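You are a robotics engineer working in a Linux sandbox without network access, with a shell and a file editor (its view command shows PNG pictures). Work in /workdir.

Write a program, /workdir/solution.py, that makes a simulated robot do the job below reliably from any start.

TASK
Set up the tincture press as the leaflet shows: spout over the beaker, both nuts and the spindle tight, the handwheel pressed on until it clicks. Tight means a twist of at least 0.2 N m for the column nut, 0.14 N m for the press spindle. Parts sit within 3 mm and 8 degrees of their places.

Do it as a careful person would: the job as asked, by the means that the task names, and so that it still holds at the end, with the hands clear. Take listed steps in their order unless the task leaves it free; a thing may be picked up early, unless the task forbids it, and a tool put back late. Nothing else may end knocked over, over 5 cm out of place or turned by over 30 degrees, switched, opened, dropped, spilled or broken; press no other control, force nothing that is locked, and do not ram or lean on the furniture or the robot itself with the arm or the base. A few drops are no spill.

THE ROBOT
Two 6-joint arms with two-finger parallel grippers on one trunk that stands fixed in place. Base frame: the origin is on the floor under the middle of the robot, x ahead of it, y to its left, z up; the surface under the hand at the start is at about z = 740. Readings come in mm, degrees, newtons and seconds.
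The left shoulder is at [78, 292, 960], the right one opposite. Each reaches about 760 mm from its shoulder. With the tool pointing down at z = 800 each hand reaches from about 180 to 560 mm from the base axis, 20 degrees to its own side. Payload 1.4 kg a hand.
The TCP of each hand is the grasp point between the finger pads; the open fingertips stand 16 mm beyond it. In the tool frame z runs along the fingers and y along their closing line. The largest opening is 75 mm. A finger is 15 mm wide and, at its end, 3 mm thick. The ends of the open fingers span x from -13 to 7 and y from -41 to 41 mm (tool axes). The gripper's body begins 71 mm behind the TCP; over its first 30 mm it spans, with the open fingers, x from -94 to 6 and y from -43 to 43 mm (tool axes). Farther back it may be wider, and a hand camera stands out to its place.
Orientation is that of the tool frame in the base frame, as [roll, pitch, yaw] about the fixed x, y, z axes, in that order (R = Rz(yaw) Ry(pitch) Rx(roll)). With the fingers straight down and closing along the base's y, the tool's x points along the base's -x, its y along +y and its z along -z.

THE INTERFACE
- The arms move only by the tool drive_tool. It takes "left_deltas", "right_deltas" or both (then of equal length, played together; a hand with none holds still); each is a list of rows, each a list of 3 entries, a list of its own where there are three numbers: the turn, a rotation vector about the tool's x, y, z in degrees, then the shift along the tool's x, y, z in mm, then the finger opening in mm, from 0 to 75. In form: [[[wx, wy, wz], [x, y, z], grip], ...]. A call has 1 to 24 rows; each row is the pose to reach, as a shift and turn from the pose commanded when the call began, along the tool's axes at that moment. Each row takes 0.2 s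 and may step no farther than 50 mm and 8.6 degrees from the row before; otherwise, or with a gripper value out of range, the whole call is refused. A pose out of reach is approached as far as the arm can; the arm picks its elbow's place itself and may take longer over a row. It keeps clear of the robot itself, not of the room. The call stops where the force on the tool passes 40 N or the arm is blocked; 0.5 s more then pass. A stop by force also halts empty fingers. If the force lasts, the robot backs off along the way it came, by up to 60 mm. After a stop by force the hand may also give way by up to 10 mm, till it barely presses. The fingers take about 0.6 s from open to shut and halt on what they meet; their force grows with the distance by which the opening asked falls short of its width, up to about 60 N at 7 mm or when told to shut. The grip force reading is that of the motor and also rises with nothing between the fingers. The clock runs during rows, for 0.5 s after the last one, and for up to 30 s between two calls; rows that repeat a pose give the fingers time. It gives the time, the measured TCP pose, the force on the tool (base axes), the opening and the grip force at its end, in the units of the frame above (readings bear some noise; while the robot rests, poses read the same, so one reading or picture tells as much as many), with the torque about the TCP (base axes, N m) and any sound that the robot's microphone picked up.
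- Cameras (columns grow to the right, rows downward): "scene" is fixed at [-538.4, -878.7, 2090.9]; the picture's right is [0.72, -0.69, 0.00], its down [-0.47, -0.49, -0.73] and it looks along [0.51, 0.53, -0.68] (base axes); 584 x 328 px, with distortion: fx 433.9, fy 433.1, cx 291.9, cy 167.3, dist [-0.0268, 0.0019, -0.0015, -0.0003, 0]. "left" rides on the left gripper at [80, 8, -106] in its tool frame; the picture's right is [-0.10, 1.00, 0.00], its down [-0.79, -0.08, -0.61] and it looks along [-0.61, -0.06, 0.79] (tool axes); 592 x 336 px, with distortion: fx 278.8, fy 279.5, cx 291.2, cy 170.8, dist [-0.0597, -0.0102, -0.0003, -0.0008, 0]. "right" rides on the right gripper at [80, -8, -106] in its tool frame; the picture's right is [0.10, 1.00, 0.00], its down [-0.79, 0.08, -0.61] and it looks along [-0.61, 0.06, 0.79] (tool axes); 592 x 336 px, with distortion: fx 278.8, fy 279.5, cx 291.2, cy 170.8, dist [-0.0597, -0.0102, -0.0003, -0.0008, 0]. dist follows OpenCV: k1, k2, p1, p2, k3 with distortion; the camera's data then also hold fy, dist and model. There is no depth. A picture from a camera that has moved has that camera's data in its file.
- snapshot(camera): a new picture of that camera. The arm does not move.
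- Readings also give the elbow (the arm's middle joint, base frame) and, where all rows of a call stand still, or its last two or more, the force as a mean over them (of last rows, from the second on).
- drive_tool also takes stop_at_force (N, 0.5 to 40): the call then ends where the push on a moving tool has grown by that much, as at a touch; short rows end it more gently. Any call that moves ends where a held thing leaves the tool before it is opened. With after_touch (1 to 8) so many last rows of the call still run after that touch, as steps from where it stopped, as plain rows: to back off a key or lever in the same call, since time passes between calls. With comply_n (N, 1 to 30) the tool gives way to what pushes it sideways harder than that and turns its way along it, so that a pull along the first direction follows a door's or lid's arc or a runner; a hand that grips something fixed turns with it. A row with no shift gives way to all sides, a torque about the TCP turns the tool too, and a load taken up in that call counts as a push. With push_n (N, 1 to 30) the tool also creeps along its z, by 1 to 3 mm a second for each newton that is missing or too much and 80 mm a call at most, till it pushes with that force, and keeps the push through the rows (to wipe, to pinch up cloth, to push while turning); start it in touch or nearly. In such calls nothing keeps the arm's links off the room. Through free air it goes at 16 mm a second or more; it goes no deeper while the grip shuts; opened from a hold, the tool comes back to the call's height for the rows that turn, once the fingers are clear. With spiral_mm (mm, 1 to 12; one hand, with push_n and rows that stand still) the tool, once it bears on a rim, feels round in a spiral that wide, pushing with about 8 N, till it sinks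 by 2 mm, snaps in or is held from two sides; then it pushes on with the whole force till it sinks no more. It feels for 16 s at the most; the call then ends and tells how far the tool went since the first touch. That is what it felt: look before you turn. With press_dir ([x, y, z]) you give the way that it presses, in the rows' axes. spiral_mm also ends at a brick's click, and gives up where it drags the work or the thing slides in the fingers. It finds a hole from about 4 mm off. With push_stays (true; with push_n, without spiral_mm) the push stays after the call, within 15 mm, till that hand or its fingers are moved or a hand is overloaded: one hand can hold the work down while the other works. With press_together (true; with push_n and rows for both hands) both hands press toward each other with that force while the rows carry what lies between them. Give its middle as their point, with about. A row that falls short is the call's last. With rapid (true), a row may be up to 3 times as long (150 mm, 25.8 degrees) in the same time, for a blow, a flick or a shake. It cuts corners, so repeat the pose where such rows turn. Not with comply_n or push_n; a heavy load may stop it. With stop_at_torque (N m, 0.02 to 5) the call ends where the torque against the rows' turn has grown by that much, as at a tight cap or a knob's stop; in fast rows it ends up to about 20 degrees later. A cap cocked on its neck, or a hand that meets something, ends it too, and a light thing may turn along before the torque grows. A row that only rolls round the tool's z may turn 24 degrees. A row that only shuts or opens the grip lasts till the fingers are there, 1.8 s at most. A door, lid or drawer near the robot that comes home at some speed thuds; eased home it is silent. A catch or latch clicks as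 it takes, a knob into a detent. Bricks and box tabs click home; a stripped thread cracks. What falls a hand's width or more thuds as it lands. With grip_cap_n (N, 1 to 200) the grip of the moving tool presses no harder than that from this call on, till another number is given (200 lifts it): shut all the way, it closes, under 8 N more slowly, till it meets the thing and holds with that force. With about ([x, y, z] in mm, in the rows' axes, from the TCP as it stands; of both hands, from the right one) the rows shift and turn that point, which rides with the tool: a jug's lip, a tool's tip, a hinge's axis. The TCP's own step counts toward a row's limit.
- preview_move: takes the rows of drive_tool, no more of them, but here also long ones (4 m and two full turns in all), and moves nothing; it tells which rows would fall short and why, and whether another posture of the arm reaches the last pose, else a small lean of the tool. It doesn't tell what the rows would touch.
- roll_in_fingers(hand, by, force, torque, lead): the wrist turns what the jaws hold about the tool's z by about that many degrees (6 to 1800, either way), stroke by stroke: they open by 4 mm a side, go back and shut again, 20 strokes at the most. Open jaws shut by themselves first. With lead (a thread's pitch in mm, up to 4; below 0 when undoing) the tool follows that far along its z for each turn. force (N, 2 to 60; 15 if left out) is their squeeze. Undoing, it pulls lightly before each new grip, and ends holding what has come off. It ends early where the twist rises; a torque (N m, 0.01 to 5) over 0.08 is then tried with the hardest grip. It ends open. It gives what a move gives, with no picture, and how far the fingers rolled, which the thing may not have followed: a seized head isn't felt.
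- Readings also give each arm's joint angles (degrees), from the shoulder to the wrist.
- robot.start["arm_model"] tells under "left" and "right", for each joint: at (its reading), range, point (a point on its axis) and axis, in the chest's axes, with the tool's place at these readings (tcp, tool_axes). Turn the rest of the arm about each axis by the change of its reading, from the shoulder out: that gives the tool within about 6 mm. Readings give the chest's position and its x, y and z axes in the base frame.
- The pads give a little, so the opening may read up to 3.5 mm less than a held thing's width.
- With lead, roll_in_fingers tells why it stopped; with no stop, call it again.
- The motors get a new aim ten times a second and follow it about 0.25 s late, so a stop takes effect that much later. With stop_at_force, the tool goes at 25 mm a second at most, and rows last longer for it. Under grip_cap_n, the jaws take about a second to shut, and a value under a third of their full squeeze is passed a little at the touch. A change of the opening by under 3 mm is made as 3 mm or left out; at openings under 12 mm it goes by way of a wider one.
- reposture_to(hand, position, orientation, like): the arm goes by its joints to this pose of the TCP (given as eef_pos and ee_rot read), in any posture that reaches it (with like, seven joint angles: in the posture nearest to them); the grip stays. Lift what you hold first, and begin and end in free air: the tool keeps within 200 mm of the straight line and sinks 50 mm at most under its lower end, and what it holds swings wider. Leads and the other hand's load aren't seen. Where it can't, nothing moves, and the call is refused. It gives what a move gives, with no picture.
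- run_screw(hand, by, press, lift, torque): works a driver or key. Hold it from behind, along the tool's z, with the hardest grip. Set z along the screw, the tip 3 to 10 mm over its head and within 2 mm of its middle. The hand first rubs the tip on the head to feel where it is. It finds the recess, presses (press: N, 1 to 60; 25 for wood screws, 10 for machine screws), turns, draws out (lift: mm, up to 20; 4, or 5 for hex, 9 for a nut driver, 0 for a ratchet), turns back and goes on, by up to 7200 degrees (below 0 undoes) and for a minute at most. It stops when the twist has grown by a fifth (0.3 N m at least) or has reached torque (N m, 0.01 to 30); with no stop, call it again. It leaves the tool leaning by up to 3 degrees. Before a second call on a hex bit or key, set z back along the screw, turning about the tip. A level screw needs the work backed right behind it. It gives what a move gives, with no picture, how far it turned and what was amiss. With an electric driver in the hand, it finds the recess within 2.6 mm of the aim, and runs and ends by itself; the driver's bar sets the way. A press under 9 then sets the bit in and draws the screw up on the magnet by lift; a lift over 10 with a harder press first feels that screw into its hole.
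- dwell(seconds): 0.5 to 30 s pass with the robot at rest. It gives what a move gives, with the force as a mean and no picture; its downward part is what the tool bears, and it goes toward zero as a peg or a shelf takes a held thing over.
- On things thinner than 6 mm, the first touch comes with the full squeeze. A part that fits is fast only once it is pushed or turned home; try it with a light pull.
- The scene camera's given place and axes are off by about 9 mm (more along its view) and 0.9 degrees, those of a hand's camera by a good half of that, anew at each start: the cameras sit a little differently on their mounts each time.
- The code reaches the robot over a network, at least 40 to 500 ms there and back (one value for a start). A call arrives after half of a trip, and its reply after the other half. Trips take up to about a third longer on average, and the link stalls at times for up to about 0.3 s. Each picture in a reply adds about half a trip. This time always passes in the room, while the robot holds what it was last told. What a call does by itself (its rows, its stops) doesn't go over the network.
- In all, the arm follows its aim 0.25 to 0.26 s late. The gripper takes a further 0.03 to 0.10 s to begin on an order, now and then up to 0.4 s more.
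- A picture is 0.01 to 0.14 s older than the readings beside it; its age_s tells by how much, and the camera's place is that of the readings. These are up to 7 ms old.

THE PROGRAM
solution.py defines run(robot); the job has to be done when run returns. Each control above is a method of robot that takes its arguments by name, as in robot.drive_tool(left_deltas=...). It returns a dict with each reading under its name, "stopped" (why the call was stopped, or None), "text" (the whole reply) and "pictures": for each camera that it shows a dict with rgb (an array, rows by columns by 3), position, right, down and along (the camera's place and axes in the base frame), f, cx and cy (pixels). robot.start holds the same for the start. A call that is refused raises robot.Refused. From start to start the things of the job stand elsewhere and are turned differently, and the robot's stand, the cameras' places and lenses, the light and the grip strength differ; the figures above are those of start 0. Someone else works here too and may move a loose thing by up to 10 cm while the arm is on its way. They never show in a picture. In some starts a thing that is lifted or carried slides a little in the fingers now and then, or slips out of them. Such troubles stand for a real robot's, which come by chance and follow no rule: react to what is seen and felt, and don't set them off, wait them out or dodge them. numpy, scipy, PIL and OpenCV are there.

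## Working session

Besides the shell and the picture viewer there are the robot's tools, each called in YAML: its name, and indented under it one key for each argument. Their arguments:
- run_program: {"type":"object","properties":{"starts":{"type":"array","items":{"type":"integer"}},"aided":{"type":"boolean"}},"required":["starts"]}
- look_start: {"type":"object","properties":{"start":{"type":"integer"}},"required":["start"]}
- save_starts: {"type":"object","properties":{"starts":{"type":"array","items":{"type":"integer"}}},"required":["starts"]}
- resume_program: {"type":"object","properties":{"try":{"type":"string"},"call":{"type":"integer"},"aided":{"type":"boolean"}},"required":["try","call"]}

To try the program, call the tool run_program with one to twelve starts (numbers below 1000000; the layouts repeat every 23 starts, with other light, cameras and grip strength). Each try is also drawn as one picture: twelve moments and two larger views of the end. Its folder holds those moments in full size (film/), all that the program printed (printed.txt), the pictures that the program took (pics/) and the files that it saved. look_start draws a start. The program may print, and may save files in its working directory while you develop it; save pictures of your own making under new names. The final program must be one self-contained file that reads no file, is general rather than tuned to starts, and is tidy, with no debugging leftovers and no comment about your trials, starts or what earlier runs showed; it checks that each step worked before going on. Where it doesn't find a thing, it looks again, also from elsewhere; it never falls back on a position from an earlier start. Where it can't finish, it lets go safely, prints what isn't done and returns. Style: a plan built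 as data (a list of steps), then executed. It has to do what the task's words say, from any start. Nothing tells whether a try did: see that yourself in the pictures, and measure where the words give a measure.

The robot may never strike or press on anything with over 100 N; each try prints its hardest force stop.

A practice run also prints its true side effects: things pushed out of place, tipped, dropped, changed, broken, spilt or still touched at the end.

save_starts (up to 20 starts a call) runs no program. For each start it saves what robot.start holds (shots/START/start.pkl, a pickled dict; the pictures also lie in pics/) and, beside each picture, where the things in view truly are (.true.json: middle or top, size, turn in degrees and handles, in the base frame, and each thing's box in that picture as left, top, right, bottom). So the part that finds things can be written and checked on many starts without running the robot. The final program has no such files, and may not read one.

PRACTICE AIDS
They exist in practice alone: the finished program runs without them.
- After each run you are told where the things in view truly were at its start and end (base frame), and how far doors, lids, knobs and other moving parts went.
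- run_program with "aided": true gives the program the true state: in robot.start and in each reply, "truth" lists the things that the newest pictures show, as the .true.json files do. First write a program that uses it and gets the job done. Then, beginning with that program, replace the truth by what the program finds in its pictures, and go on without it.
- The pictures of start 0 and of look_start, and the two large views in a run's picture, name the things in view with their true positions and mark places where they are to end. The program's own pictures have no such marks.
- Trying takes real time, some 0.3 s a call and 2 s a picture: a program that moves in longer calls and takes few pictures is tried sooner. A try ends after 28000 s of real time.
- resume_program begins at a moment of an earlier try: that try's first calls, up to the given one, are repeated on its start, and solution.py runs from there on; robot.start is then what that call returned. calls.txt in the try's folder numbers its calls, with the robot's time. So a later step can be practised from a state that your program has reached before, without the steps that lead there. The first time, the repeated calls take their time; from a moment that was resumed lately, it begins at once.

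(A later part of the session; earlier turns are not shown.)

```bash
cd /workdir && cat src/g_*.py src/h_*.py src/k_*.py
```

```text
# ---------------------------------------------------------------- finding the parts

# Brightness, red against green and yellow against blue, as logarithms and compared with the table.
TONES = {"block": (-0.8, 0.51, 0.51), "plate": (-0.7, -0.58, -0.99), "herb": (-1.0, -0.19, 0.3),
         "wheel": (-1.35, -0.04, -0.15), "piston": (0.15, -0.04, -0.11), "base": (-1.0, 0.33, 0.3),
         "rest": (-0.5, 0.22, 0.35), "pan": (-0.2, -0.06, -0.18), "bar": (0.25, -0.06, -0.18),
         "basket": (-0.85, -0.01, -0.02), "nut": (-0.45, 0.24, 0.95), "spindle": (-0.1, -0.06, -0.16),
         "beaker": (-0.05, -0.1, -0.15)}
LANDMARKS = ("block", "plate", "herb", "wheel", "piston", "rest")
# The yaws that a part's footprint tells apart, and the further turns that only its edges do.
YAWS = {"base": ((0, 30, 60, 90, 120, 150), span(180, 6)), "bar": (span(87, 6), (0, -3, 3)),
        "rest": (span(45, 15), (0, -7, 7)), "spindle": (span(85, 10), (0, -5, 5, 180, 175, 185)),
        "pan": ((0,), span(180, 10))}
IN_REACH = np.min([reach_of(side, CELLS) for side in SIGN], 0) < 790


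def from_above(view, height, others=()):
    """The picture's tones over the table's cells, as if all in it were at one height, and which cells it shows."""
    points = apply(inverse(view.camera()), np.dstack([CELLS, np.full(CELLS.shape[:2], TABLE + height)]))
    uv = view.project(points)
    tones = np.log(view.sample(uv) + 8) @ np.array([[1 / 3, 1, 0.5], [1 / 3, -1, 0.5], [1 / 3, 0, -1]], np.float32)
    depth = np.minimum(view.depths(others)[view.index(uv)], 800)
    return tones, view.shows(uv) & (points[..., 2] > 40) & (norm(points) < depth)


def table_tone(views):
    """The commonest tone where the table is bound to be."""
    middle = (np.abs(CELLS[..., 0] - 430) < 190) & (np.abs(CELLS[..., 1]) < 450)
    return np.median(np.vstack([tones[shown & middle] for tones, shown in (from_above(v, 0) for v in views)]), 0)


@functools.lru_cache(maxsize=None)
def footprint(kind, yaw):
    """Masks of the cells that a part covers, and of those just around it."""
    shape = SHAPES[kind]
    steps = span(1.1 * shape.radius + 20, CELL)
    body = np.zeros((len(steps), len(steps)), np.uint8)
    for solid in shape.solids[:3 if kind == "spindle" else 1]:
        points = 0.85 * apply(lying(kind, 0, 0, yaw), np.vstack(solid.skin()))[:, 1::-1]
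        cv2.fillConvexPoly(body, cv2.convexHull((16 * (points - steps[0]) / CELL).astype(np.int32)), 1, shift=4)
    apart = CELL * cv2.distanceTransform(1 - body, cv2.DIST_L2, 3) - 0.15 * shape.high[1]
    return [(mask / mask.sum()).astype(np.float32) for mask in (body, (apart > 5) & (apart < 18))]


def colour_fit(views, kind, yaws, others):
    """For each yaw and cell: how much it looks like a part of that colour with bare table around it."""
    tone = np.array(TONES[kind])
    height = 11 if kind == "spindle" else 0.6 * SHAPES[kind].solids[0].corners()[:, 2].max()
    layers = np.zeros((3, *CELLS.shape[:2]), np.float32)
    for view in views:
        tones, shown = from_above(view, height, others)
        shown = shown * (300 / np.maximum(norm(CELLS - view.camera()[:2, 3]), 300)) ** 2
        alike, bare, shaded = (np.exp(-0.5 * np.square((tones - view.arm.table_tone - mean) / spread).sum(-1))
                               for mean, spread in ((tone, [0.45, 0.035, 0.045] + np.abs(tone) * [0, 0.2, 0.22]),
                                                    (0, (0.35, 0.04, 0.05)), (0, (0.7, 0.045, 0.06))))
        layers += shown * np.array([np.ones(bare.shape), np.maximum(alike - bare, 0), shaded])

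    def share(layer, mask):
        return cv2.filter2D(layer / np.maximum(layers[0], 0.3), -1, mask) / np.maximum(
            cv2.filter2D(np.minimum(layers[0] / 0.3, 1), -1, mask), 0.7)

    return np.array([share(layers[1], body) * share(layers[2], around) ** 2
                     for body, around in (footprint(kind, yaw) for yaw in yaws)])


def edge_fit(views, thing, others):
    """How well a thing's outline meets edges at best when it is shifted over the table, and its pose there."""
    reach = 8 + 0.15 * thing.shape.radius + 0.3 * min(thing.shape.height, 70)
    shifts = grid(*[span(reach, max(reach / 9, 2))] * 2).astype(np.float32)
    total, count, T = 0.0, 0.0, thing.pose
    for view in views:
        points, directions, _ = view.outline(thing, others)
        if len(points) >= 14:
            every = 1 + len(points) // 90
            uv, normals, moves = view.linearise(inverse(view.camera()), apply(T, points[::every]),
                                                directions[::every] @ T[:3, :3].T)
            weight = len(points) * norm(moves).mean() ** 2
            total += weight * view.edge_score(uv + np.tensordot(shifts, moves[:, :2], (1, 1)), normals, 2.0).mean(1)
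            count += weight
    return (total.max() / count, shifted(T, np.r_[shifts[total.argmax()], 0])) if count else (0.0, T)


def sightings(views, kind, allowed, others=(), most=4):
    """Scores and poses of what may be a part of that kind among the allowed cells, the best first."""
    yaws, turns = YAWS.get(kind, ((0,), (0,)))
    maps = colour_fit(views, kind, yaws, others)
    colour, found = maps.max(0) * allowed, []
    floor = max(0.03, 0.3 * colour.max())
    while len(found) < most and colour.max() > floor:
        cell = best_of(-colour)
        yaw = yaws[maps[(slice(None), *cell)].argmax()]
        edges, T = max((edge_fit(views, Thing(kind, lying(kind, *CELLS[cell], yaw + turn)), others) for turn in turns),
                       key=lambda fit: fit[0])
        found.append((colour[cell] * (edges / 0.3) ** 2, T))
        colour[norm(CELLS - CELLS[cell]) < 15 + SHAPES[kind].radius] = 0
    return sorted(found, key=lambda entry: -entry[0])


def line_up(belief, views, kinds, together):
    """Learns the arms' errors roughly, from boldly coloured parts that several pictures show."""
    seen = [(score, view, Thing(kind, T)) for kind in kinds for view in views
            for score, T in sightings([view], kind, IN_REACH, most=2) if score > 0.25]
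    seen.sort(key=lambda entry: -entry[0])
    pixels = np.array([view.pixels(thing.middle) for _, view, thing in seen])
    marks = [next(k for k, (_, _, first) in enumerate(seen)
                  if first.kind == thing.kind and norm(first.middle - thing.middle) < together) for _, _, thing in seen]
    firsts, marks = np.unique(marks, return_inverse=True)
    places = np.array([seen[k][2].middle for k in firsts])
    arms = list(dict.fromkeys(view.arm for view in views))
    roots = [np.linalg.cholesky(offset_prior(arm.side)) for arm in arms]

    def misses(x):
        for arm, root, error in zip(arms, roots, x[:12].reshape(2, 6)):
            arm.offset = root @ error
        points = (places + np.c_[x[12:].reshape(-1, 2), np.zeros(len(places))])[marks]
        shown = {view: view.pixels(points) for view in views}
        return np.array([shown[view][k] for k, (_, view, _) in enumerate(seen)]) - pixels

    x = np.zeros(12 + 2 * len(places))
    for doubt in (40, 15, 5, 3):
        weights = 0.5 / np.hypot(1, norm(misses(x)) / doubt) ** 2
        x = least_squares(lambda x: np.r_[(misses(x) * weights[:, None]).ravel(), x[:12], x[12:] / 200], x).x
    misses(x)
    for arm in arms:
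        belief.reset(arm, 0.2 * offset_prior(arm.side))


def pick_out(belief, views, thing, allowed):
    """Looks for a part among the allowed cells. Where one place stands out, puts it there; else lists the likely ones."""
    others, facing = [other for other in belief.things if other is not thing], thing.pose[:3, 0]
    for other in others:
        if other.parent is None:
            allowed = allowed & (apart_from(other.skin) > 6)
    before, found = belief.saved(thing), []
    for score, T in sightings(views, thing.kind, allowed, others)[:3]:
        if score > 0.03 and not any(norm(middle - Thing(thing.kind, T).middle) < 40 for _, middle, _ in found):
            alike = likenesses(thing.kind, T)
            belief.put(thing, None, alike[(alike[:, :3, 0] @ facing).argmax()], doubt_on_table(thing.kind, 6))
            weights = np.array([len(view.outline(thing, others)[0]) / norm(view.camera()[:3, 3] - thing.middle) ** 3
                                for view in views])
            order = np.argsort(-weights)[:4]
            supports = [belief.match(views[k], thing, 0.4) for k in order]
            thing.support = supports @ weights[order] / (weights[order].sum() + 1e-12)
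            found.append((score * thing.support, thing.middle, belief.saved(thing)))
            belief.restore(before)
    found.sort(key=lambda entry: -entry[0])
    best, rival = ([sure for sure, _, _ in found] + [0, 0])[:2]
    if best > 0.085 and (best > 2.5 * rival or thing.kind == "nut"):
        belief.restore(found[0][2])
        return True, []
    return False, [middle for _, middle, _ in found]


# ---------------------------------------------------------------- looking and getting about

# Pairs of hand poses (x, y, yaw, pitch) from which the two cameras see all of the table between them.
LOOKOUTS = (((337, 460, -30, 0), (337, -140, -30, 0)), ((380, 300, -35, 3), (380, -380, -60, 8)),
            ((330, 380, -5, 12), (340, -330, -28, 12)), ((260, 330, 10, 0), (280, -340, 0, 0)),
            ((337, 140, 25, 0), (337, -460, 30, 0)))
SEARCH_POINTS = grid([290.0, 470, 650], span(500, 200), [TABLE + 10])


class Scout:
    """Keeps track of where things are, and takes the arms past them."""

    def __init__(self, robot):
        self.belief, self.link = Belief(), Link(robot)
        self.things, self.room = self.belief.things, Room(self.belief.things)
        self.arms = [Arm(self.link, side, self.belief) for side in SIGN]
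        self.arms[0].other, self.arms[1].other = self.arms[::-1]
        self.parts = [Thing(kind, pose()) for kind in TONES for _ in range(2 if kind == "nut" else 1)]
        self.base, self.views = self.part("base"), []

    def part(self, kind):
        return next(thing for thing in self.parts if thing.kind == kind)

    def see(self, arms, *wanted, guesses=None):
        """Takes pictures and updates the wanted things, then whatever else shows well. Guesses are for the last."""
        self.views = [arm.look() for arm in arms]
        for thing in self.things:
            thing.support = 0.0
        for view in self.views:
            for thing in dict.fromkeys(wanted):
                tried = guesses if thing is wanted[-1] and thing.support < 0.4 else None
                thing.support = max(thing.support, self.belief.match(view, thing, 0.4, tried))
            for thing in self.things:
                if thing not in wanted and norm(thing.middle - view.camera()[:3, 3]) < 420:
                    thing.support = max(thing.support, self.belief.match(view, thing, 0.65))
        return all(thing.support >= 0.4 for thing in wanted)

    def travel(self, arm, goal, opening=None):
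        """Takes the arm to a pose or a posture along a free path."""
        q = solve(arm.side, goal) if goal.ndim == 2 else goal
        if slack(q) < -5:
            raise Setback("a pose is out of reach")
        path = self.room.route(arm, q, arm.opening if opening is None else max(opening, arm.opening))
        arm.droop = np.zeros(6)
        rows = arm.led(arm.pace(path - arm.offset - arm.stance.play))
        arm.run(rows + rows[-1:], opening)

    def park(self, arm):
        """Takes the arm up and aside, out of the other one's way."""
        angles = SIGN[arm.side] * np.array([20.0, 45, 70, 0])
        q = solve(arm.side, hand_pose(shoulder(arm.side) + 200 * heading(angles) + 70 * UP, angles, 10))
        q = q[np.minimum(self.room.margins(arm, q, 75), 30).argmax()]
        if norm(q - arm.joints) > 15:
            self.travel(arm, q)

    def withdraw(self, arm, distance):
        """Draws the hand back from what it is near, as far as the arm's reach allows."""
        ways = [way(arm.pose, share * distance) for share in (1, 0.7, 0.4) for way in (backed_off, raised)]
        for T in ways:
            if slack(solve(arm.side, T)) > -2:
                return arm.glide(T, speed=10)
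        rows = arm.led(arm.pace(np.array([arm.joints, arm.joints - [0, distance / 7, 0, 0, 0, 0]]), 10))
        arm.run(rows + rows[-1:])

    def survey(self):
        """Looks over the table, learns the cameras' places and the arms' errors, and finds the parts."""
        for arm in self.arms:
            x, y, z = arm.pose[:3, 3]
            arm.regain(solve(arm.side, hand_pose([x, y, max(z, 995)], 0, 8 if z < 1010 else 15)))
        views = []
        for pair in LOOKOUTS:
            goals = [solve(arm.side, hand_pose([x, y, 1000], yaw, pitch)) for arm, (x, y, yaw, pitch) in zip(self.arms, pair)]
            drive({arm: (arm.pace(np.array([arm.aim, q])) + [q], 75) for arm, q in zip(self.arms, goals)})
            views += [arm.look() for arm in self.arms]
        for k, arm in enumerate(self.arms):
            arm.mount.local = find_mount(views[k::2], arm.nominal)
            for view, beside in zip(views[k::2], views[1 - k::2]):
                view.cover_robot(beside.stance)
            arm.table_tone = table_tone(views[k::2])
        line_up(self.belief, views, LANDMARKS, 110)
        line_up(self.belief, views, LANDMARKS + ("nut",), 35)
        with self.belief.recalling(views):
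            unclear = [thing for thing in self.parts if not pick_out(self.belief, views, thing, IN_REACH)[0]]
        for arm in self.arms:
            self.belief.loosen(arm, np.full(6, 0.3))
        for thing in unclear:
            if self.base in self.things:
                self.room.mark_free()
            self.search(thing, views, IN_REACH)
        if self.base not in self.things:
            raise Setback("the base is nowhere to be seen")
        self.room.mark_free()

    def search(self, thing, views, allowed):
        """Looks for a part in some pictures, then more closely at likely places, then all over the table."""
        views, examined, last_seen = list(views), [], thing.middle if thing in self.things else np.zeros(3)
        everywhere = list(SEARCH_POINTS[np.argsort(norm(SEARCH_POINTS - last_seen))])
        while True:
            with self.belief.recalling(views):
                found, likely = pick_out(self.belief, views, thing, allowed if len(examined) < 2 else IN_REACH)
            if found:
                return True
            points = [point for point in likely[:2] + [last_seen] * (thing in self.things) + everywhere
                      if all(norm(point - other) > 70 for other in examined)]
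            if not points or len(examined) > 16:
                return False
            examined.append(points[0])
            views += self.examine(points[0], 230 + 1.2 * thing.shape.radius)

    def examine(self, point, distance):
        """A picture of a point from above, if an arm can get one."""
        for arm in sorted(self.arms, key=lambda arm: reach_of(arm.side, point)):
            if arm.held is None and reach_of(arm.side, point) < 800:
                self.park(arm.other)
                q = self.room.vantage(arm, point + grid([-25, 25], [-25, 25], [0]), [35, 52, 66],
                                      distance * np.array([1, 1.2, 1.5]))
                if q is not None:
                    self.travel(arm, q, 75)
                    self.see([arm])
                    return self.views
        return []

    def confirm(self, arm, thing):
        """Looks whether a part, and those beside it, still lie where they did. Tells whether all of them do."""
        before, stance = thing.pose, arm.stance
        if thing.parent is not None:
            return self.see([arm], self.base, thing) or thing.support >= 0.4
        self.belief.loosen(thing, doubt_on_table(thing.kind, 4))
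        self.see([arm])
        view, unmoved = self.views[0], True
        for other in self.room.standing(thing):
            whole = len(other.shape.outline(apply(inverse(other.pose), view.camera()[:3, 3]))[0])
            if (other.support < 0.35 and norm(other.middle - thing.middle) < 200
                    and len(view.outline(other, self.things)[0]) > 0.45 * whole):
                was = other.middle
                pick_out(self.belief, [view], other, norm(CELLS - was[:2]) < 130)
                unmoved &= norm(other.middle - was) < 15
        if not self.search(thing, [view], norm(CELLS - thing.middle[:2]) < 130):
            raise Setback(f"the {thing.kind} is nowhere to be seen")
        return unmoved and arm.stance is stance and row_length(before, thing.pose, 15, 15) < 1


# ---------------------------------------------------------------- the plan

@dataclass
class Step:
    says: str
    action: object
    arguments: tuple = ()
    needed: bool = True


def make_plan():
    """The leaflet's steps in their order."""
    beaker = Seat("beaker", "base", 20, 4, at=BEAKER_RING)
    pan = Seat("pan", "base", 62, 6)
    plate = Seat("plate", "pan", 3, 12, aim=1.3)
    basket = Seat("basket", "plate", 0, 11)
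    herb = Seat("herb", "basket", 10, 60, halt=29, slack=4, aim=2.5)
    piston = Seat("piston", "basket", 58, 12, slack=3)
    block = Seat("block", "piston", 25, 5, slack=3)
    bar = Seat("bar", "base", COLUMN_TOP, 27.5, holes=(-72, 72), reach=380, watched=True)
    nuts = [Seat("nut", "base", 196.3, 8.7, halt=8, slack=3, at=at, reach=390, watched=True, pitch=1.25) for at in COLUMNS]
    spindle = Seat("spindle", "bar", -15, 37, halt=20, slack=4, reach=340, watched=True, pitch=5)
    wheel = Seat("wheel", "spindle", 73, 12, slack=5.5, reach=360, watched=True)
    return [
        Step("find the parts", Fitter.survey),
        Step("draw the base near", Fitter.place_base, ([beaker, pan, plate, basket, herb, piston, block],), needed=False),
        Step("stand the beaker in the brass ring", Fitter.stack, (beaker,)),
        Step("set the drip pan in the steel ring, its spout over the beaker", Fitter.stack, (pan,)),
        Step("lay the drain plate on the pan's pin", Fitter.stack, (plate,)),
        Step("stand the basket round the plate", Fitter.stack, (basket,)),
        Step("put the herb bundle in the basket", Fitter.stack, (herb,)),
        Step("put the piston in the basket", Fitter.stack, (piston,)),
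        Step("set the pressure block on the piston", Fitter.stack, (block,)),
        Step("draw the base nearer", Fitter.place_base, ([bar, *nuts, spindle, wheel],), needed=False),
        Step("lay the crossbar on the columns", Fitter.stack, (bar,)),
        Step("tighten the first column nut", Fitter.screw_on, (nuts[0],)),
        Step("tighten the second column nut", Fitter.screw_on, (nuts[1],)),
        Step("screw the spindle in tight", Fitter.screw_on, (spindle,)),
        Step("press the handwheel on until it clicks", Fitter.press_on, (wheel,)),
        Step("take the hands clear", Fitter.clear_off),
    ]


def succeeds(action, *arguments):
    try:
        action(*arguments)
    except Setback as setback:
        print("Setback:", setback)
        return False
    return True


def carry_out(fitter, step):
    """Does a step; after a setback, frees the hands and goes about it a little differently."""
    for fitter.whim in (0.0, 0.5, 1.0, 1.5, 2.0)[:5 if step.needed else 3]:
        if succeeds(step.action, fitter, *step.arguments):
            return True
        any(succeeds(fitter.recover) for _ in range(3))
    return False


def run(robot):
    fitter, plan = Fitter(robot), make_plan()
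    for number, step in enumerate(plan):
        if not carry_out(fitter, step) and step.needed:
            succeeds(fitter.clear_off)
            print("Not done:", "; ".join(left.says for left in plan[number:-1] if left.needed))
            return
    print("The press is set up.")
```

```bash
cd /workdir && cat src/i_*.py src/j_*.py
```

```text
# ---------------------------------------------------------------- taking, setting down and drawing over the table

RELAY = 1.5  # the cost of setting a part down and taking it up once more
STEP = 15.0
# Points on top of the low parts where a fingertip can draw them along.
TOUCH_POINTS = {"bar": ((0, 0, 22), (-72, 0, 17.8), (72, 0, 17.8)), "plate": ((0, 0, 10),), "nut": ((0, 0, 14),),
                "wheel": ((0, 0, 18),), "block": ((0, 0, 24),), "piston": ((0, 0, 29.5),), "pan": ((0, 0, 10),),
                "spindle": ((-12.8, 0, 67.5),), "herb": ((0, 0, 47),)}


@dataclass
class Haul:
    """A way to draw a part over the table: by which of its points, with which hand pose, and through which poses."""
    cost: float
    point: np.ndarray
    path: np.ndarray
    in_the_way: list
    arm: Arm = None
    hand: np.ndarray = None


class Carrier(Scout):
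    """Moves parts about on the table and gets them into the right hand."""

    def __init__(self, robot):
        super().__init__(robot)
        self.whim, self.chance = 0.0, np.random.default_rng(0)

    def best(self, costs):
        """The index of the least cost; after a setback, of one of the lesser ones."""
        if np.isinf(costs.min(initial=np.inf)):
            raise Setback("the arms cannot get there")
        return best_of(costs + self.whim * self.chance.random(costs.shape))

    def see_held(self, arm, eyes, *others, slip=1.0):
        """Updates how the held part lies in the fingers, with a wider search if it has swung or slid."""
        thing = arm.held
        if thing.kind != "pan" and arm.opening < HANDLING[thing.kind].width - 8:
            raise Setback(f"the {thing.kind} slipped out of the fingers")
        self.belief.let_slip(thing, slip)
        self.see(eyes, *others, thing)
        if thing.support < 0.55:
            swings = [pose(rot_y(angle), [0, 0, 8 + slide]) @ pose(p=[0, 0, -8]) @ thing.local
                      for angle in span(24, 6) for slide in (0, 5)]
            if thing.kind == "pan":
                swings += [inverse(arm.pose) @ turned(thing.pose, angle, arm.pose[:3, 3]) for angle in span(30, 5)]
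            self.belief.let_slip(thing, 2)
            thing.support = max(thing.support, self.belief.match(self.views[0], thing, max(thing.support + 0.08, 0.4), swings))
        return thing.support >= 0.4

    def grasp(self, arm, thing, grip):
        """Takes up the part that the hand hovers over."""
        handling, lift = HANDLING[thing.kind], 20 if thing.parent is None else 35
        arm.glide(backed_off(thing.pose @ grip, 22))
        self.see([arm], thing)
        arm.glide(thing.pose @ grip, speed=8)
        if norm(arm.pose[:3, 3] - (thing.pose @ grip)[:3, 3]) > 2:
            arm.settle(thing.pose @ grip)
        self.see([arm], thing)
        arm.jaws(0, 5, grip_cap_n=handling.force)
        local = inverse(arm.pose) @ thing.pose
        if not -5 < arm.opening - handling.width < 3:
            arm.jaws(handling.wide)
            raise Setback(f"the jaws missed the {thing.kind}")
        local[1, 3] = inverse(grip)[1, 3]
        self.belief.put(thing, arm, local, (1.5, 1.5, 1, 2, 2, 2))
        arm.held = thing
        arm.glide(raised(arm.pose, lift), backed_off(raised(arm.pose, lift), 50 - lift), speed=15)
        if not self.see_held(arm, [arm]) and thing.kind == "pan":
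            raise Setback("the pan is not in the fingers")

    def take(self, thing, onward):
        """Takes a part with the arm and grip that suit best; `onward()` gives, per arm and grip, the cost of going on."""
        handling, hauled = HANDLING[thing.kind], 0
        if thing not in self.things and not self.search(thing, [], IN_REACH):
            raise Setback(f"the {thing.kind} is nowhere to be seen")
        for _ in range(8):
            places = likenesses(thing.kind, thing.pose)
            costs = np.array([self.room.table_costs(arm.side, thing, places, handling.grips) for arm in self.arms])
            if costs.min() > 4.5 and thing.parent is None and hauled < 4 and self.draw_near(thing):
                hauled += 1
                continue
            a, k, g = self.best(costs + onward(costs.min(1))[:, None])
            arm, grip = self.arms[a], inverse(thing.pose) @ places[k] @ handling.grips[g]
            self.park(arm.other)
            self.travel(arm, backed_off(thing.pose @ grip, 70), handling.wide)
            if self.confirm(arm, thing):
                self.grasp(arm, thing, grip)
                return arm
        raise Setback(f"the {thing.kind} could not be taken")

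    def let_go(self, arm, parent, T, spread):
        """Opens the jaws on the held part, which then stands at T, and draws the hand back."""
        thing = arm.held
        arm.jaws(HANDLING[thing.kind].loose, 3)
        self.belief.put(thing, parent, T if parent is None else inverse(parent.pose) @ T, spread)
        arm.held = None
        self.withdraw(arm, 30)

    def stops(self, thing, sides, keep_off=None):
        """Poses in which a part could wait on the table, per free spot and yaw."""
        spots = self.room.free_spots(thing, sides, keep_off)
        return np.reshape([lying(thing.kind, x, y, np.arange(0, 360, 15.0)) for x, y in spots], (-1, 24, 4, 4))

    def set_down(self, arm, places, onward=0.0):
        """Sets the held part down in the one of those poses that suits best."""
        thing = arm.held
        place = places[self.best(self.room.table_costs(arm.side, thing, places, inverse(thing.local)[None])[..., 0] + onward)]
        self.park(arm.other)
        self.travel(arm, raised(place @ inverse(thing.local), 30))
        self.see_held(arm, [arm])
        arm.bear([place @ inverse(thing.local)], thing.local[:3, 3], -1.5 * UP, speed=8, shake=1.2)
        arm.relax()
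        self.let_go(arm, None, pose(place[:3, :3], [*thing.position[:2], place[2, 3]]), doubt_on_table(thing.kind, 3))
        self.see([arm], thing)

    def nearest_side(self, thing):
        return min(SIGN, key=lambda side: reach_of(side, thing.middle))

    def fetch(self, thing, seating):
        """Gets a part into a hand that can seat it, if need be by way of the table. `seating` prices an arm's grips."""
        grips = HANDLING[thing.kind].grips
        direct = np.array([seating(arm.side, grips) for arm in self.arms])
        alike = 1 if thing.kind == "spindle" else min(24, len(HANDLING[thing.kind].turns))

        def relays():
            places = self.stops(thing, {self.nearest_side(thing), self.arms[best_of(direct)[0]].side})
            there = np.array([self.room.table_costs(arm.side, thing, places, grips) for arm in self.arms])
            later = (there + direct[:, None, None]).min((0, 3)).reshape(-1, alike, 24 // alike).min(1)
            return places, there, np.tile(later, alike) + RELAY

        def onward(taking):
            if (taking + direct).min() < taking.min() + direct.min() + RELAY:
                return direct
            _, there, later = relays()
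            return np.minimum(direct, (there + later[..., None]).min((1, 2), initial=np.inf))

        for relayed in range(4):
            arm = thing.parent if isinstance(thing.parent, Arm) else self.take(thing, onward)
            grip = inverse(thing.local)[None]
            cost = seating(arm.side, grip)[0] - relayed
            if cost < direct.min() + RELAY:
                return arm
            places, _, later = relays()
            if cost < (self.room.table_costs(arm.side, thing, places, grip)[..., 0] + later).min(initial=np.inf):
                return arm
            self.set_down(arm, places, later)
        raise Setback(f"no grip on the {thing.kind} suits its seat")

    def put_aside(self, thing, keep_off):
        places = self.stops(thing, [self.nearest_side(thing)], keep_off)
        there = np.array([self.room.table_costs(arm.side, thing, places, HANDLING[thing.kind].grips) for arm in self.arms])
        self.set_down(self.take(thing, lambda _: there.min((1, 2), initial=np.inf)), places)

    def holds(self, thing):
        """Points by which a part can be drawn, each with hand poses and their extra costs."""
        if thing is self.base:
            heights = (75, 95, 115, 135)
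            grips = np.vstack([pinch(height, 8, PITCHES[4::2]) for height in heights])
            for at in COLUMNS:
                hands = (thing.pose @ pose(rot_z(ANY_TURN[::2]), [*at, 0]))[:, None] @ grips
                yield np.r_[at, 110], hands.reshape(-1, 4, 4), np.tile(np.repeat(heights, len(grips) // 4) / 60, 24)
        for point in np.array(TOUCH_POINTS.get(thing.kind, ()), float):
            hands = pokes(apply(thing.pose, point) + UP, ANY_TURN, [0, 15, 30, 40, 45, 50, 55, 59, 62], [0, 90, -90])
            yield point, hands, (180 - tilt_of(hands)) / 40

    def plan_haul(self, thing, merit, worth):
        """The best way to draw a part to where `merit` is low, if it costs less than `worth`."""
        opening, foot, hauls, starts = 34 if thing is self.base else 0, foot_of(thing), [], {}
        maps = {other: apart_from(other.skin) for other in self.room.standing(thing)}
        lengths = STEP * np.arange(1, 21)
        for point, hands, extra in self.holds(thing):
            places = [thing.pose]
            for _ in lengths:
                places.append(drawn(thing.shape, places[-1], point, STEP * heading(np.arange(0, 360, 10.0))))
            places = np.stack(places[1:], 1)
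            off_table = on_map(self.room.off_table, apply(places, np.array([thing.shape.middle, point]))).max(-1) > -15
            astray = self.room.outside(apply(places, foot)).max(-1) > 30
            costs = merit(places) + lengths / 400 + np.where(np.cumsum(off_table | astray, 1) > 0, np.inf, 0)
            met = {}
            for other, gaps in maps.items():
                wanted = np.minimum(on_map(gaps, apply(thing.pose, foot)).min() - 3, 5 + 0.05 * lengths)
                met[other] = np.cumsum(on_map(gaps, apply(places, foot)).min(-1) < wanted, 1) > 0
                costs = costs + np.where(met[other], RELAY if self.can_take(other) else np.inf, 0)
            starts[tuple(point)] = [(hands, extra + self.room.costs(
                arm.side, [hands, backed_off(hands, 20), backed_off(hands, 50)], opening)) for arm in self.arms]
            hauls += [Haul(costs[way, step], point, places[way, :step + 1], [other for other in met if met[other][way, step]])
                      for way, step in np.argwhere(costs < worth)]
        hauls.sort(key=lambda haul: haul.cost)
        best, before = Haul(np.inf, None, None, []), thing.local
        least = min(costs.min() for each in starts.values() for _, costs in each) if starts else np.inf
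        for haul in hauls[:40] + hauls[40:400:6]:
            for arm, (hands, costs) in zip(self.arms, starts[tuple(haul.point)]):
                kept = np.flatnonzero(haul.cost + costs < best.cost)
                costs = costs[kept]
                for thing.local in haul.path[[-1, len(haul.path) // 2]]:
                    there = shifted(hands[kept], apply(thing.local, haul.point) - apply(before, haul.point))
                    costs = costs + 0.5 * self.room.costs(arm.side, [there, backed_off(there, 35)], opening, haul.in_the_way)
                thing.local = before
                if haul.cost + costs.min(initial=np.inf) < best.cost:
                    best = replace(haul, cost=haul.cost + costs.min(), arm=arm, hand=hands[kept[costs.argmin()]])
        return best if best.cost - least < worth + 1 else None

    def can_take(self, thing):
        return thing.kind in HANDLING and min(awkwardness(
            side, likenesses(thing.kind, thing.pose)[:, None] @ HANDLING[thing.kind].grips).min() for side in SIGN) < 1.5

    def haul(self, thing, merit, worth):
        """Clears the way and draws a part along, if a way is worth it. Tells whether one was."""
        for _ in range(8):
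            haul = self.plan_haul(thing, merit, worth)
            if haul is None:
                return False
            if haul.in_the_way:
                swept = apart_from(apply(np.vstack([thing.pose[None], haul.path]), foot_of(thing)).reshape(-1, 3))
                self.put_aside(min(haul.in_the_way, key=lambda other: other.middle[0]), swept - 15)
                continue
            hold = inverse(thing.pose) @ haul.hand
            self.park(haul.arm.other)
            self.travel(haul.arm, backed_off(haul.hand, 50), 34 if thing is self.base else 0)
            if self.see([haul.arm], thing) if thing is self.base else self.confirm(haul.arm, thing):
                self.drag(haul.arm, thing, haul.point, thing.pose @ hold, apply(haul.path[-1], haul.point))
                return True
            self.search(thing, self.views, norm(CELLS - thing.middle[:2]) < 130)
        raise Setback(f"the way for the {thing.kind} could not be cleared")

    def drag(self, arm, thing, point, hand, to):
        """Pinches the base by a column, or presses a fingertip on a part, and draws that point to a place."""
        way, tip = (to - apply(thing.pose, point)) * [1, 1, 0], apply(inverse(hand) @ thing.pose, point)
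        arm.settle(hand, speed=8)
        if thing is self.base:
            force = 6 * unit(way)
            arm.jaws(0, 4, grip_cap_n=30)
        else:
            force = (2 + 0.5 * HANDLING[thing.kind].weight) * unit(way) - 4 * UP
            arm.bear([hand], tip, -4 * UP)
        for share in np.linspace(0, 1, 1 + math.ceil(norm(way) / 60))[1:]:
            before = apply(arm.pose, tip)
            arm.bear([shifted(hand, share * way)], tip, force, speed=8)
            T = drawn(thing.shape, thing.pose, point, (apply(arm.pose, tip) - before) * [1, 1, 0])
            self.belief.put(thing, None, T, doubt_on_table(thing.kind, 4))
            if not self.see([arm], thing, guesses=[turned(T, angle, apply(T, point)) for angle in span(24, 6)]):
                break
        arm.relax()
        if thing is self.base:
            arm.jaws(34)
        self.withdraw(arm, 45)
        self.belief.loosen(thing, doubt_on_table(thing.kind, 2))
        if not self.see([arm], thing) or thing.support < 0.55:
            self.search(thing, self.views, norm(CELLS - thing.middle[:2]) < 130)

    def draw_near(self, thing):
        """Draws a part that no hand can take to where one can."""
        grips = HANDLING[thing.kind].grips
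        spins = pose()[None] if thing.kind == "spindle" else HANDLING[thing.kind].spins[::1 + len(HANDLING[thing.kind].turns) // 16]
        hands = (spins[:, None] @ grips[::2]).reshape(-1, 4, 4)
        crowd = np.min([apart_from(other.skin) for other in self.room.standing(thing)], 0)

        def merit(places):
            tries = places[..., None, :, :] @ hands
            ease = np.min([awkwardness(side, tries) + ((180 - tilt_of(tries)) / 40) ** 2 for side in SIGN], (0, -1))
            return ease + 3 * np.exp(-on_map(crowd, apply(places, foot_of(thing))).min(-1).clip(0, None) / 15)

        return self.haul(thing, merit, 7)


# ---------------------------------------------------------------- putting the press together

HOVER = 22.0
# Where to try, in mm from the seat's middle, when a part will not go in.
FEELERS = ((0, 0, 0), (0, 0, 0), (0.9, 0, 0), (-0.9, 0, 0), (0, 0.9, 0), (0, -0.9, 0))
# Forces (N) and sizes of shaking that ease a part down once it has entered.
EASINGS = ((3, 1.3), (3, 2.0), (5, 1.3), (2, 2.6), (6, 2.0))
# Grips for turning an upright part.
TWIST_GRIPS = {"nut": pinch(3, 6, np.arange(0.0, 61, 5)), "spindle": pinch(62, 6, np.arange(0.0, 91, 7.5))}


@dataclass(eq=False)
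class Seat:
    """Where a part belongs. `entry`, `halt` and `slack` are heights above its home."""
    kind: str
    on: str  # the part that it is centred on
    height: float  # of its underside over that part's
    entry: float  # where it first meets what guides it
    halt: float = 0.0  # how far the hand takes it
    slack: float = 1.8  # how much higher still counts as in
    at: tuple = PEDESTAL
    holes: tuple = (0.0,)
    aim: float = 1.0  # how exactly it must be lined up
    reach: float = 430.0  # up to which distance from the shoulder the arm is exact enough
    watched: bool = False  # whether the other hand's camera helps from the start
    pitch: float = 0.0  # of its thread
    thing: Thing = None

    def strain(self, distance):
        return (np.maximum(distance - self.reach, 0) / 80) ** 2 + (np.maximum(275 - distance, 0) / 40) ** 2


class Fitter(Carrier):
    """Seats, screws on and presses on the parts."""

    def part_for(self, seat):
        """The part for a seat; of the nuts, one that is still loose."""
        if seat.thing is None:
            loose = [thing for thing in self.parts if thing.kind == seat.kind and thing.parent is None]
            return min(loose, key=lambda thing: norm(thing.position - self.place(seat)[:3, 3]))
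        return seat.thing

    def place(self, seat, yaw=0.0, rise=0.0):
        on = self.part(seat.on)
        x, y, _ = apply(on.pose, np.r_[seat.at, 0] if on is self.base else on.shape.height * UP)
        return pose(rot_z(yaw_of(self.base.pose) + yaw), [x, y, on.position[2] + seat.height + rise])

    def rise(self, seat):
        return seat.thing.position[2] - self.place(seat)[2, 3]

    def place_base(self, seats):
        """Draws the base to where the arms work well on those seats."""
        def merit(places):
            total = 0.0
            for seat in seats:
                spot, part = apply(places, np.r_[seat.at, 0]), self.part_for(seat)
                far = [reach_of(side, part.middle) > 590 and side != self.nearest_side(part) for side in SIGN]
                reaches = [reach_of(side, spot) for side in SIGN]
                total += np.min([seat.strain(reach) + RELAY * relay for reach, relay in zip(reaches, far)], 0)
                total += seat.watched * (np.maximum(np.max(reaches, 0) - 520, 0) / 200) ** 2
            return total

        for _ in range(4):
            if not self.haul(self.base, merit, merit(self.base.pose) - RELAY):
                break

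    def seating(self, seat):
        """Prices an arm's grips for seating the part."""
        def costs(side, grips):
            T, rise = self.place(seat, 0, seat.halt), seat.entry + HOVER - seat.halt
            if seat.pitch:
                found = self.room.sweeps(side, seat.thing, T, grips, 0, rise, 135)[0]
            else:
                found = self.room.seat_costs(side, seat.thing, T @ HANDLING[seat.kind].spins, grips, rise).min(0)
            return found + seat.strain(reach_of(side, T[:3, 3]))

        return costs

    def watch(self, arm, seat):
        """Brings the other hand's camera to look at the seat from the side. Returns the arms that see it."""
        points = apply(self.place(seat), grid(seat.holes, [0], seat.entry + np.array([-12.0, -4, 4, 12, 20])))
        q = self.room.vantage(arm.other, points, [15, 28, 42], [260, 320, 390, 480], crosswise=True)
        if q is None:
            return [arm]
        if norm(q - arm.other.joints) > 20:
            self.travel(arm.other, q, 0)
        return [arm, arm.other]

    def see_seat(self, arm, eyes, seat, slip=1.0):
        self.see_held(arm, eyes, self.base, self.part(seat.on), slip=slip)

    def touch_down(self, arm, eyes, seat, yaw, aside):
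        """Lines the part up just over its seat, then lowers it by the shoulder alone, while friction holds the rest."""
        thing, holes = seat.thing, np.outer(seat.holes, [1.0, 0, 0])
        for patience in (0.8, 1.0, 1.2, 1.5, 2.0):
            arc = twists(arm.side, arm.stance.true_joints(), thing.position)[:3, 1]
            q = solve(arm.side, shifted(self.place(seat, yaw, seat.entry), aside) @ inverse(thing.local))
            arm.settle(forward(arm.side, q + [0, 6 / arc[2], 0, 0, 0, 0]), speed=8)
            self.see_seat(arm, eyes, seat, 0.3)
            off = apply(thing.pose, holes) - apply(self.place(seat, yaw, seat.entry), holes) - aside
            above = off[:, 2].mean()
            if norm((off - arc * above / arc[2])[:, :2]).max() < patience * seat.aim:
                break
        q = arm.aim.copy()
        q[1] = arm.joints[1] - (above + 4) / arc[2] - arm.sag[1] + STICTION[1] * arm.friction[1] + 0.3
        arm.run(list(np.linspace(arm.aim, q, 6)[1:]) + [q])
        self.see_seat(arm, eyes, seat, 0.5)

    def ease_down(self, arm, eyes, seat, yaw):
        """Pushes the part lightly and shakes it. Tells whether it went all the way in."""
        thing = seat.thing
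        for number, (force, shake) in enumerate(EASINGS):
            rise = self.rise(seat)
            if number > 1:
                arm.glide(self.place(seat, yaw, rise + 3) @ inverse(thing.local), speed=4)
            to = seat.halt if rise < seat.entry - 3 else max(seat.halt, seat.entry - 8)
            arm.bear([self.place(seat, yaw, to) @ inverse(thing.local)], thing.local[:3, 3],
                     -force * UP * (seat.kind != "herb"), shake=shake)
            self.see_seat(arm, eyes, seat)
            if self.rise(seat) < seat.halt + seat.slack:
                return True
            if self.rise(seat) > seat.entry - 3:
                return False
        return False

    def insert(self, arm, seat, yaw, took=lambda: True):
        """Puts the held part in its seat, anew until it is in and `took()`. Returns the arms that watch."""
        thing = seat.thing
        self.park(arm.other)
        self.travel(arm, self.place(seat, yaw, seat.entry + HOVER) @ inverse(thing.local))
        for trial, aside in enumerate(FEELERS):
            eyes = self.watch(arm, seat) if seat.watched or trial else [arm]
            self.see_seat(arm, eyes, seat)
            self.touch_down(arm, eyes, seat, yaw, aside)
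            if self.ease_down(arm, eyes, seat, yaw) and took():
                return eyes
            arm.bear([self.place(seat, yaw, seat.entry + 9) @ inverse(thing.local)], thing.local[:3, 3], 0 * UP, 6, 1.3)
        raise Setback(f"the {seat.kind} would not go in")

    def stack(self, seat):
        """Sets a part in its seat, lets go, and looks whether it sits right."""
        thing = seat.thing = self.part_for(seat)
        arm, spins = self.fetch(thing, self.seating(seat)), HANDLING[seat.kind].spins
        costs = self.room.seat_costs(arm.side, thing, self.place(seat, 0, seat.halt) @ spins, inverse(thing.local)[None],
                                     seat.entry + HOVER - seat.halt)
        yaw = HANDLING[seat.kind].turns[self.best(costs)[0]]
        eyes = self.insert(arm, seat, yaw)
        arm.relax()
        self.let_go(arm, self.base, raised(thing.pose, -seat.halt), (1.5, 1.5, 1.5, 2, 2, 2))
        self.see(eyes, self.base, self.part(seat.on), thing)
        miss = inverse(self.place(seat, yaw)) @ thing.pose
        flaw = max(norm(miss[:2, 3]) / 2.5, miss[2, 3] / (seat.slack + 1), tilt_of(miss) / 4,
                   abs(yaw_of(miss)) / 5 if seat.kind == "pan" else 0)
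        if flaw > 1 + self.whim / 3 and thing.support >= 0.4 and not seat.halt:
            raise Setback(f"the {seat.kind} sits askew")
        self.settle_in(seat, max(0, self.rise(seat)) if seat.kind == "wheel" else 0)
        for view in self.views:
            self.belief.match(view, thing, 0.5)

    def settle_in(self, seat, rise):
        """Takes the part to stand upright on its seat's axis."""
        T = pose(rot_z(yaw_of(seat.thing.pose)), self.place(seat, 0, rise)[:3, 3])
        self.belief.put(seat.thing, self.base, inverse(self.base.pose) @ T, (0.7, 0.7, 1, 0.4, 0.4, 2))

    def turn(self, arm, T, grip, first, last, force):
        """Swings the hand round the axis of a part at T, from one yaw to another, bearing down with a force."""
        hands = T @ pose(rot_z(np.linspace(first, last, 17)[1:])) @ grip
        arm.bear(list(hands), apply(inverse(grip), grip[2, 3] * UP), -force * UP, speed=35)

    def start_thread(self, seat):
        """Sets the part on its thread and turns it until a light pull no longer lifts it."""
        thing = seat.thing
        arm = self.fetch(thing, self.seating(seat))
        (cost,), (first,), (last,) = self.room.sweeps(
            arm.side, thing, self.place(seat, 0, seat.halt), inverse(thing.local)[None], 0, seat.entry + HOVER - seat.halt, 135)

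        def took():
            self.park(arm.other)
            T, grip = self.place(seat, 0, self.rise(seat)), inverse(thing.local)
            self.turn(arm, T, grip, first, last, 4)
            height = thing.position[2]
            arm.bear([arm.pose], thing.local[:3, 3], 4 * UP, shake=1.3)
            lifted = thing.position[2] - height
            arm.relax()
            if lifted > 4:
                self.turn(arm, raised(T, lifted), grip, last, first, 0)
            return lifted <= 4

        self.insert(arm, seat, first, took)
        self.let_go(arm, self.base, pose(rot_z(yaw_of(thing.pose)), self.place(seat, 0, seat.halt - 1)[:3, 3]), (0.7, 0.7, 2, 0.4, 0.4, 2))

    def screw_on(self, seat):
        """Starts a part on its thread and turns it, stroke by stroke, until the hardest grip moves it no more."""
        thing = seat.thing = self.part_for(seat)
        if thing.parent is not self.base:
            self.start_thread(seat)
        handling, grips, rise = HANDLING[seat.kind], TWIST_GRIPS[seat.kind], max(self.rise(seat), 0)
        sweeps = np.array([self.room.sweeps(arm.side, thing, self.place(seat, 0, rise), grips, rise, 0, 210) for arm in self.arms])
        a, g = self.best(sweeps[:, 0] + (180 - tilt_of(grips)) / 50)
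        arm, grip, (first, last) = self.arms[a], grips[g], sweeps[a, 1:, g]
        self.park(arm.other)
        self.travel(arm, backed_off(self.place(seat, first, rise) @ grip, 30), handling.loose)
        self.see([arm], self.base, thing)
        tight = at_home = 0
        for _ in range(int((rise / seat.pitch + 2) * 360 / (first - last) * 1.5)):
            T = self.place(seat, 0, max(self.rise(seat), 0))
            if norm(arm.pose[:3, 3] - (T @ pose(rot_z(first)) @ grip)[:3, 3]) > 2.5:
                arm.settle(T @ pose(rot_z(first)) @ grip, speed=10)
            lag = self.stroke(arm, seat, T, grip, first, last)
            self.settle_in(seat, max(self.rise(seat) - seat.pitch * (first - last) / 360, 0))
            at_home += self.rise(seat) < seat.slack
            tight = tight + 1 if lag > 1.8 and self.rise(seat) < 2 * seat.slack else 0
            self.turn(arm, self.place(seat, 0, self.rise(seat)), grip, last, first, 0)
            self.see([arm], self.base, thing)
            if tight == 2:
                return self.withdraw(arm, 30)
        raise Setback(f"the {seat.kind} did not come tight")

    def stroke(self, arm, seat, T, grip, first, last):
        """Grips, turns and lets go. Tells by how many degrees the hand lagged at the end."""
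        handling = HANDLING[seat.kind]
        arm.jaws(0, 3, grip_cap_n=handling.force)
        if abs(arm.opening - handling.width) > 5:
            arm.jaws(handling.loose)
            raise Setback(f"the jaws missed the {seat.kind}")
        self.turn(arm, T, grip, first, last, 2)
        lag = rotvec(arm.pose[:3, :3] @ (T @ pose(rot_z(last)) @ grip)[:3, :3].T)[2]
        arm.run([arm.joints - arm.sag] * 4, [0, 0, handling.loose, handling.loose])
        return lag

    def press_on(self, seat):
        """Sets a part in its seat and presses on its middle, harder and harder, until it clicks."""
        if seat.thing is None or seat.thing.parent is not self.base:
            self.link.clicks = 0
            self.stack(seat)
        if self.link.clicks:
            return
        thing, top = seat.thing, seat.thing.shape.height * UP
        hands = pokes(apply(thing.pose, top) + 2 * UP, ANY_TURN, np.arange(0.0, 61, 5), [0])
        tips = apply(inverse(hands), apply(thing.pose, top))
        costs = [self.room.costs(arm.side, [hands, backed_off(hands, 25)], 0)
                 + [norm(arm.strain(q, tip, UP)) * 4 for q, tip in zip(solve(arm.side, hands), tips)] for arm in self.arms]
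        a, k = self.best(np.array(costs))
        arm, hold = self.arms[a], inverse(thing.pose) @ hands[k]
        self.park(arm.other)
        self.travel(arm, backed_off(hands[k], 25), 0)
        self.see([arm], self.base, thing)
        arm.settle(thing.pose @ hold, speed=6)
        for force in (4, 10, 15, 20, 25, 30, 35):
            if not self.link.clicks:
                arm.bear([raised(thing.pose @ hold, -3)], tips[k], -force * UP, shake=1.0)
        arm.relax()
        self.withdraw(arm, 30)
        if not self.link.clicks:
            raise Setback(f"the {seat.kind} did not click")

    def recover(self):
        """Frees the hands after a setback; what one of them holds is set down on the table."""
        for arm in self.arms:
            thing = arm.held
            arm.relax()
            if thing is None:
                if self.room.margins(arm, arm.stance.true_joints()[None], arm.opening)[0] < 15:
                    arm.jaws(min(75, arm.opening + 12), 3)
                    self.withdraw(arm, 45)
            elif thing.kind != "pan" and arm.opening < HANDLING[thing.kind].width - 8:
                arm.held = None
                self.belief.put(thing, None, lying(thing.kind, *thing.middle[:2]), doubt_on_table(thing.kind, 10))
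                self.withdraw(arm, 45)
                self.search(thing, [], norm(CELLS - thing.middle[:2]) < 200)
            else:
                if slack(solve(arm.side, raised(arm.pose, 30))) > 0:
                    arm.glide(raised(arm.pose, 30), speed=6)
                self.set_down(arm, self.stops(thing, [arm.side]))

    def clear_off(self):
        for arm in self.arms:
            self.park(arm)
```

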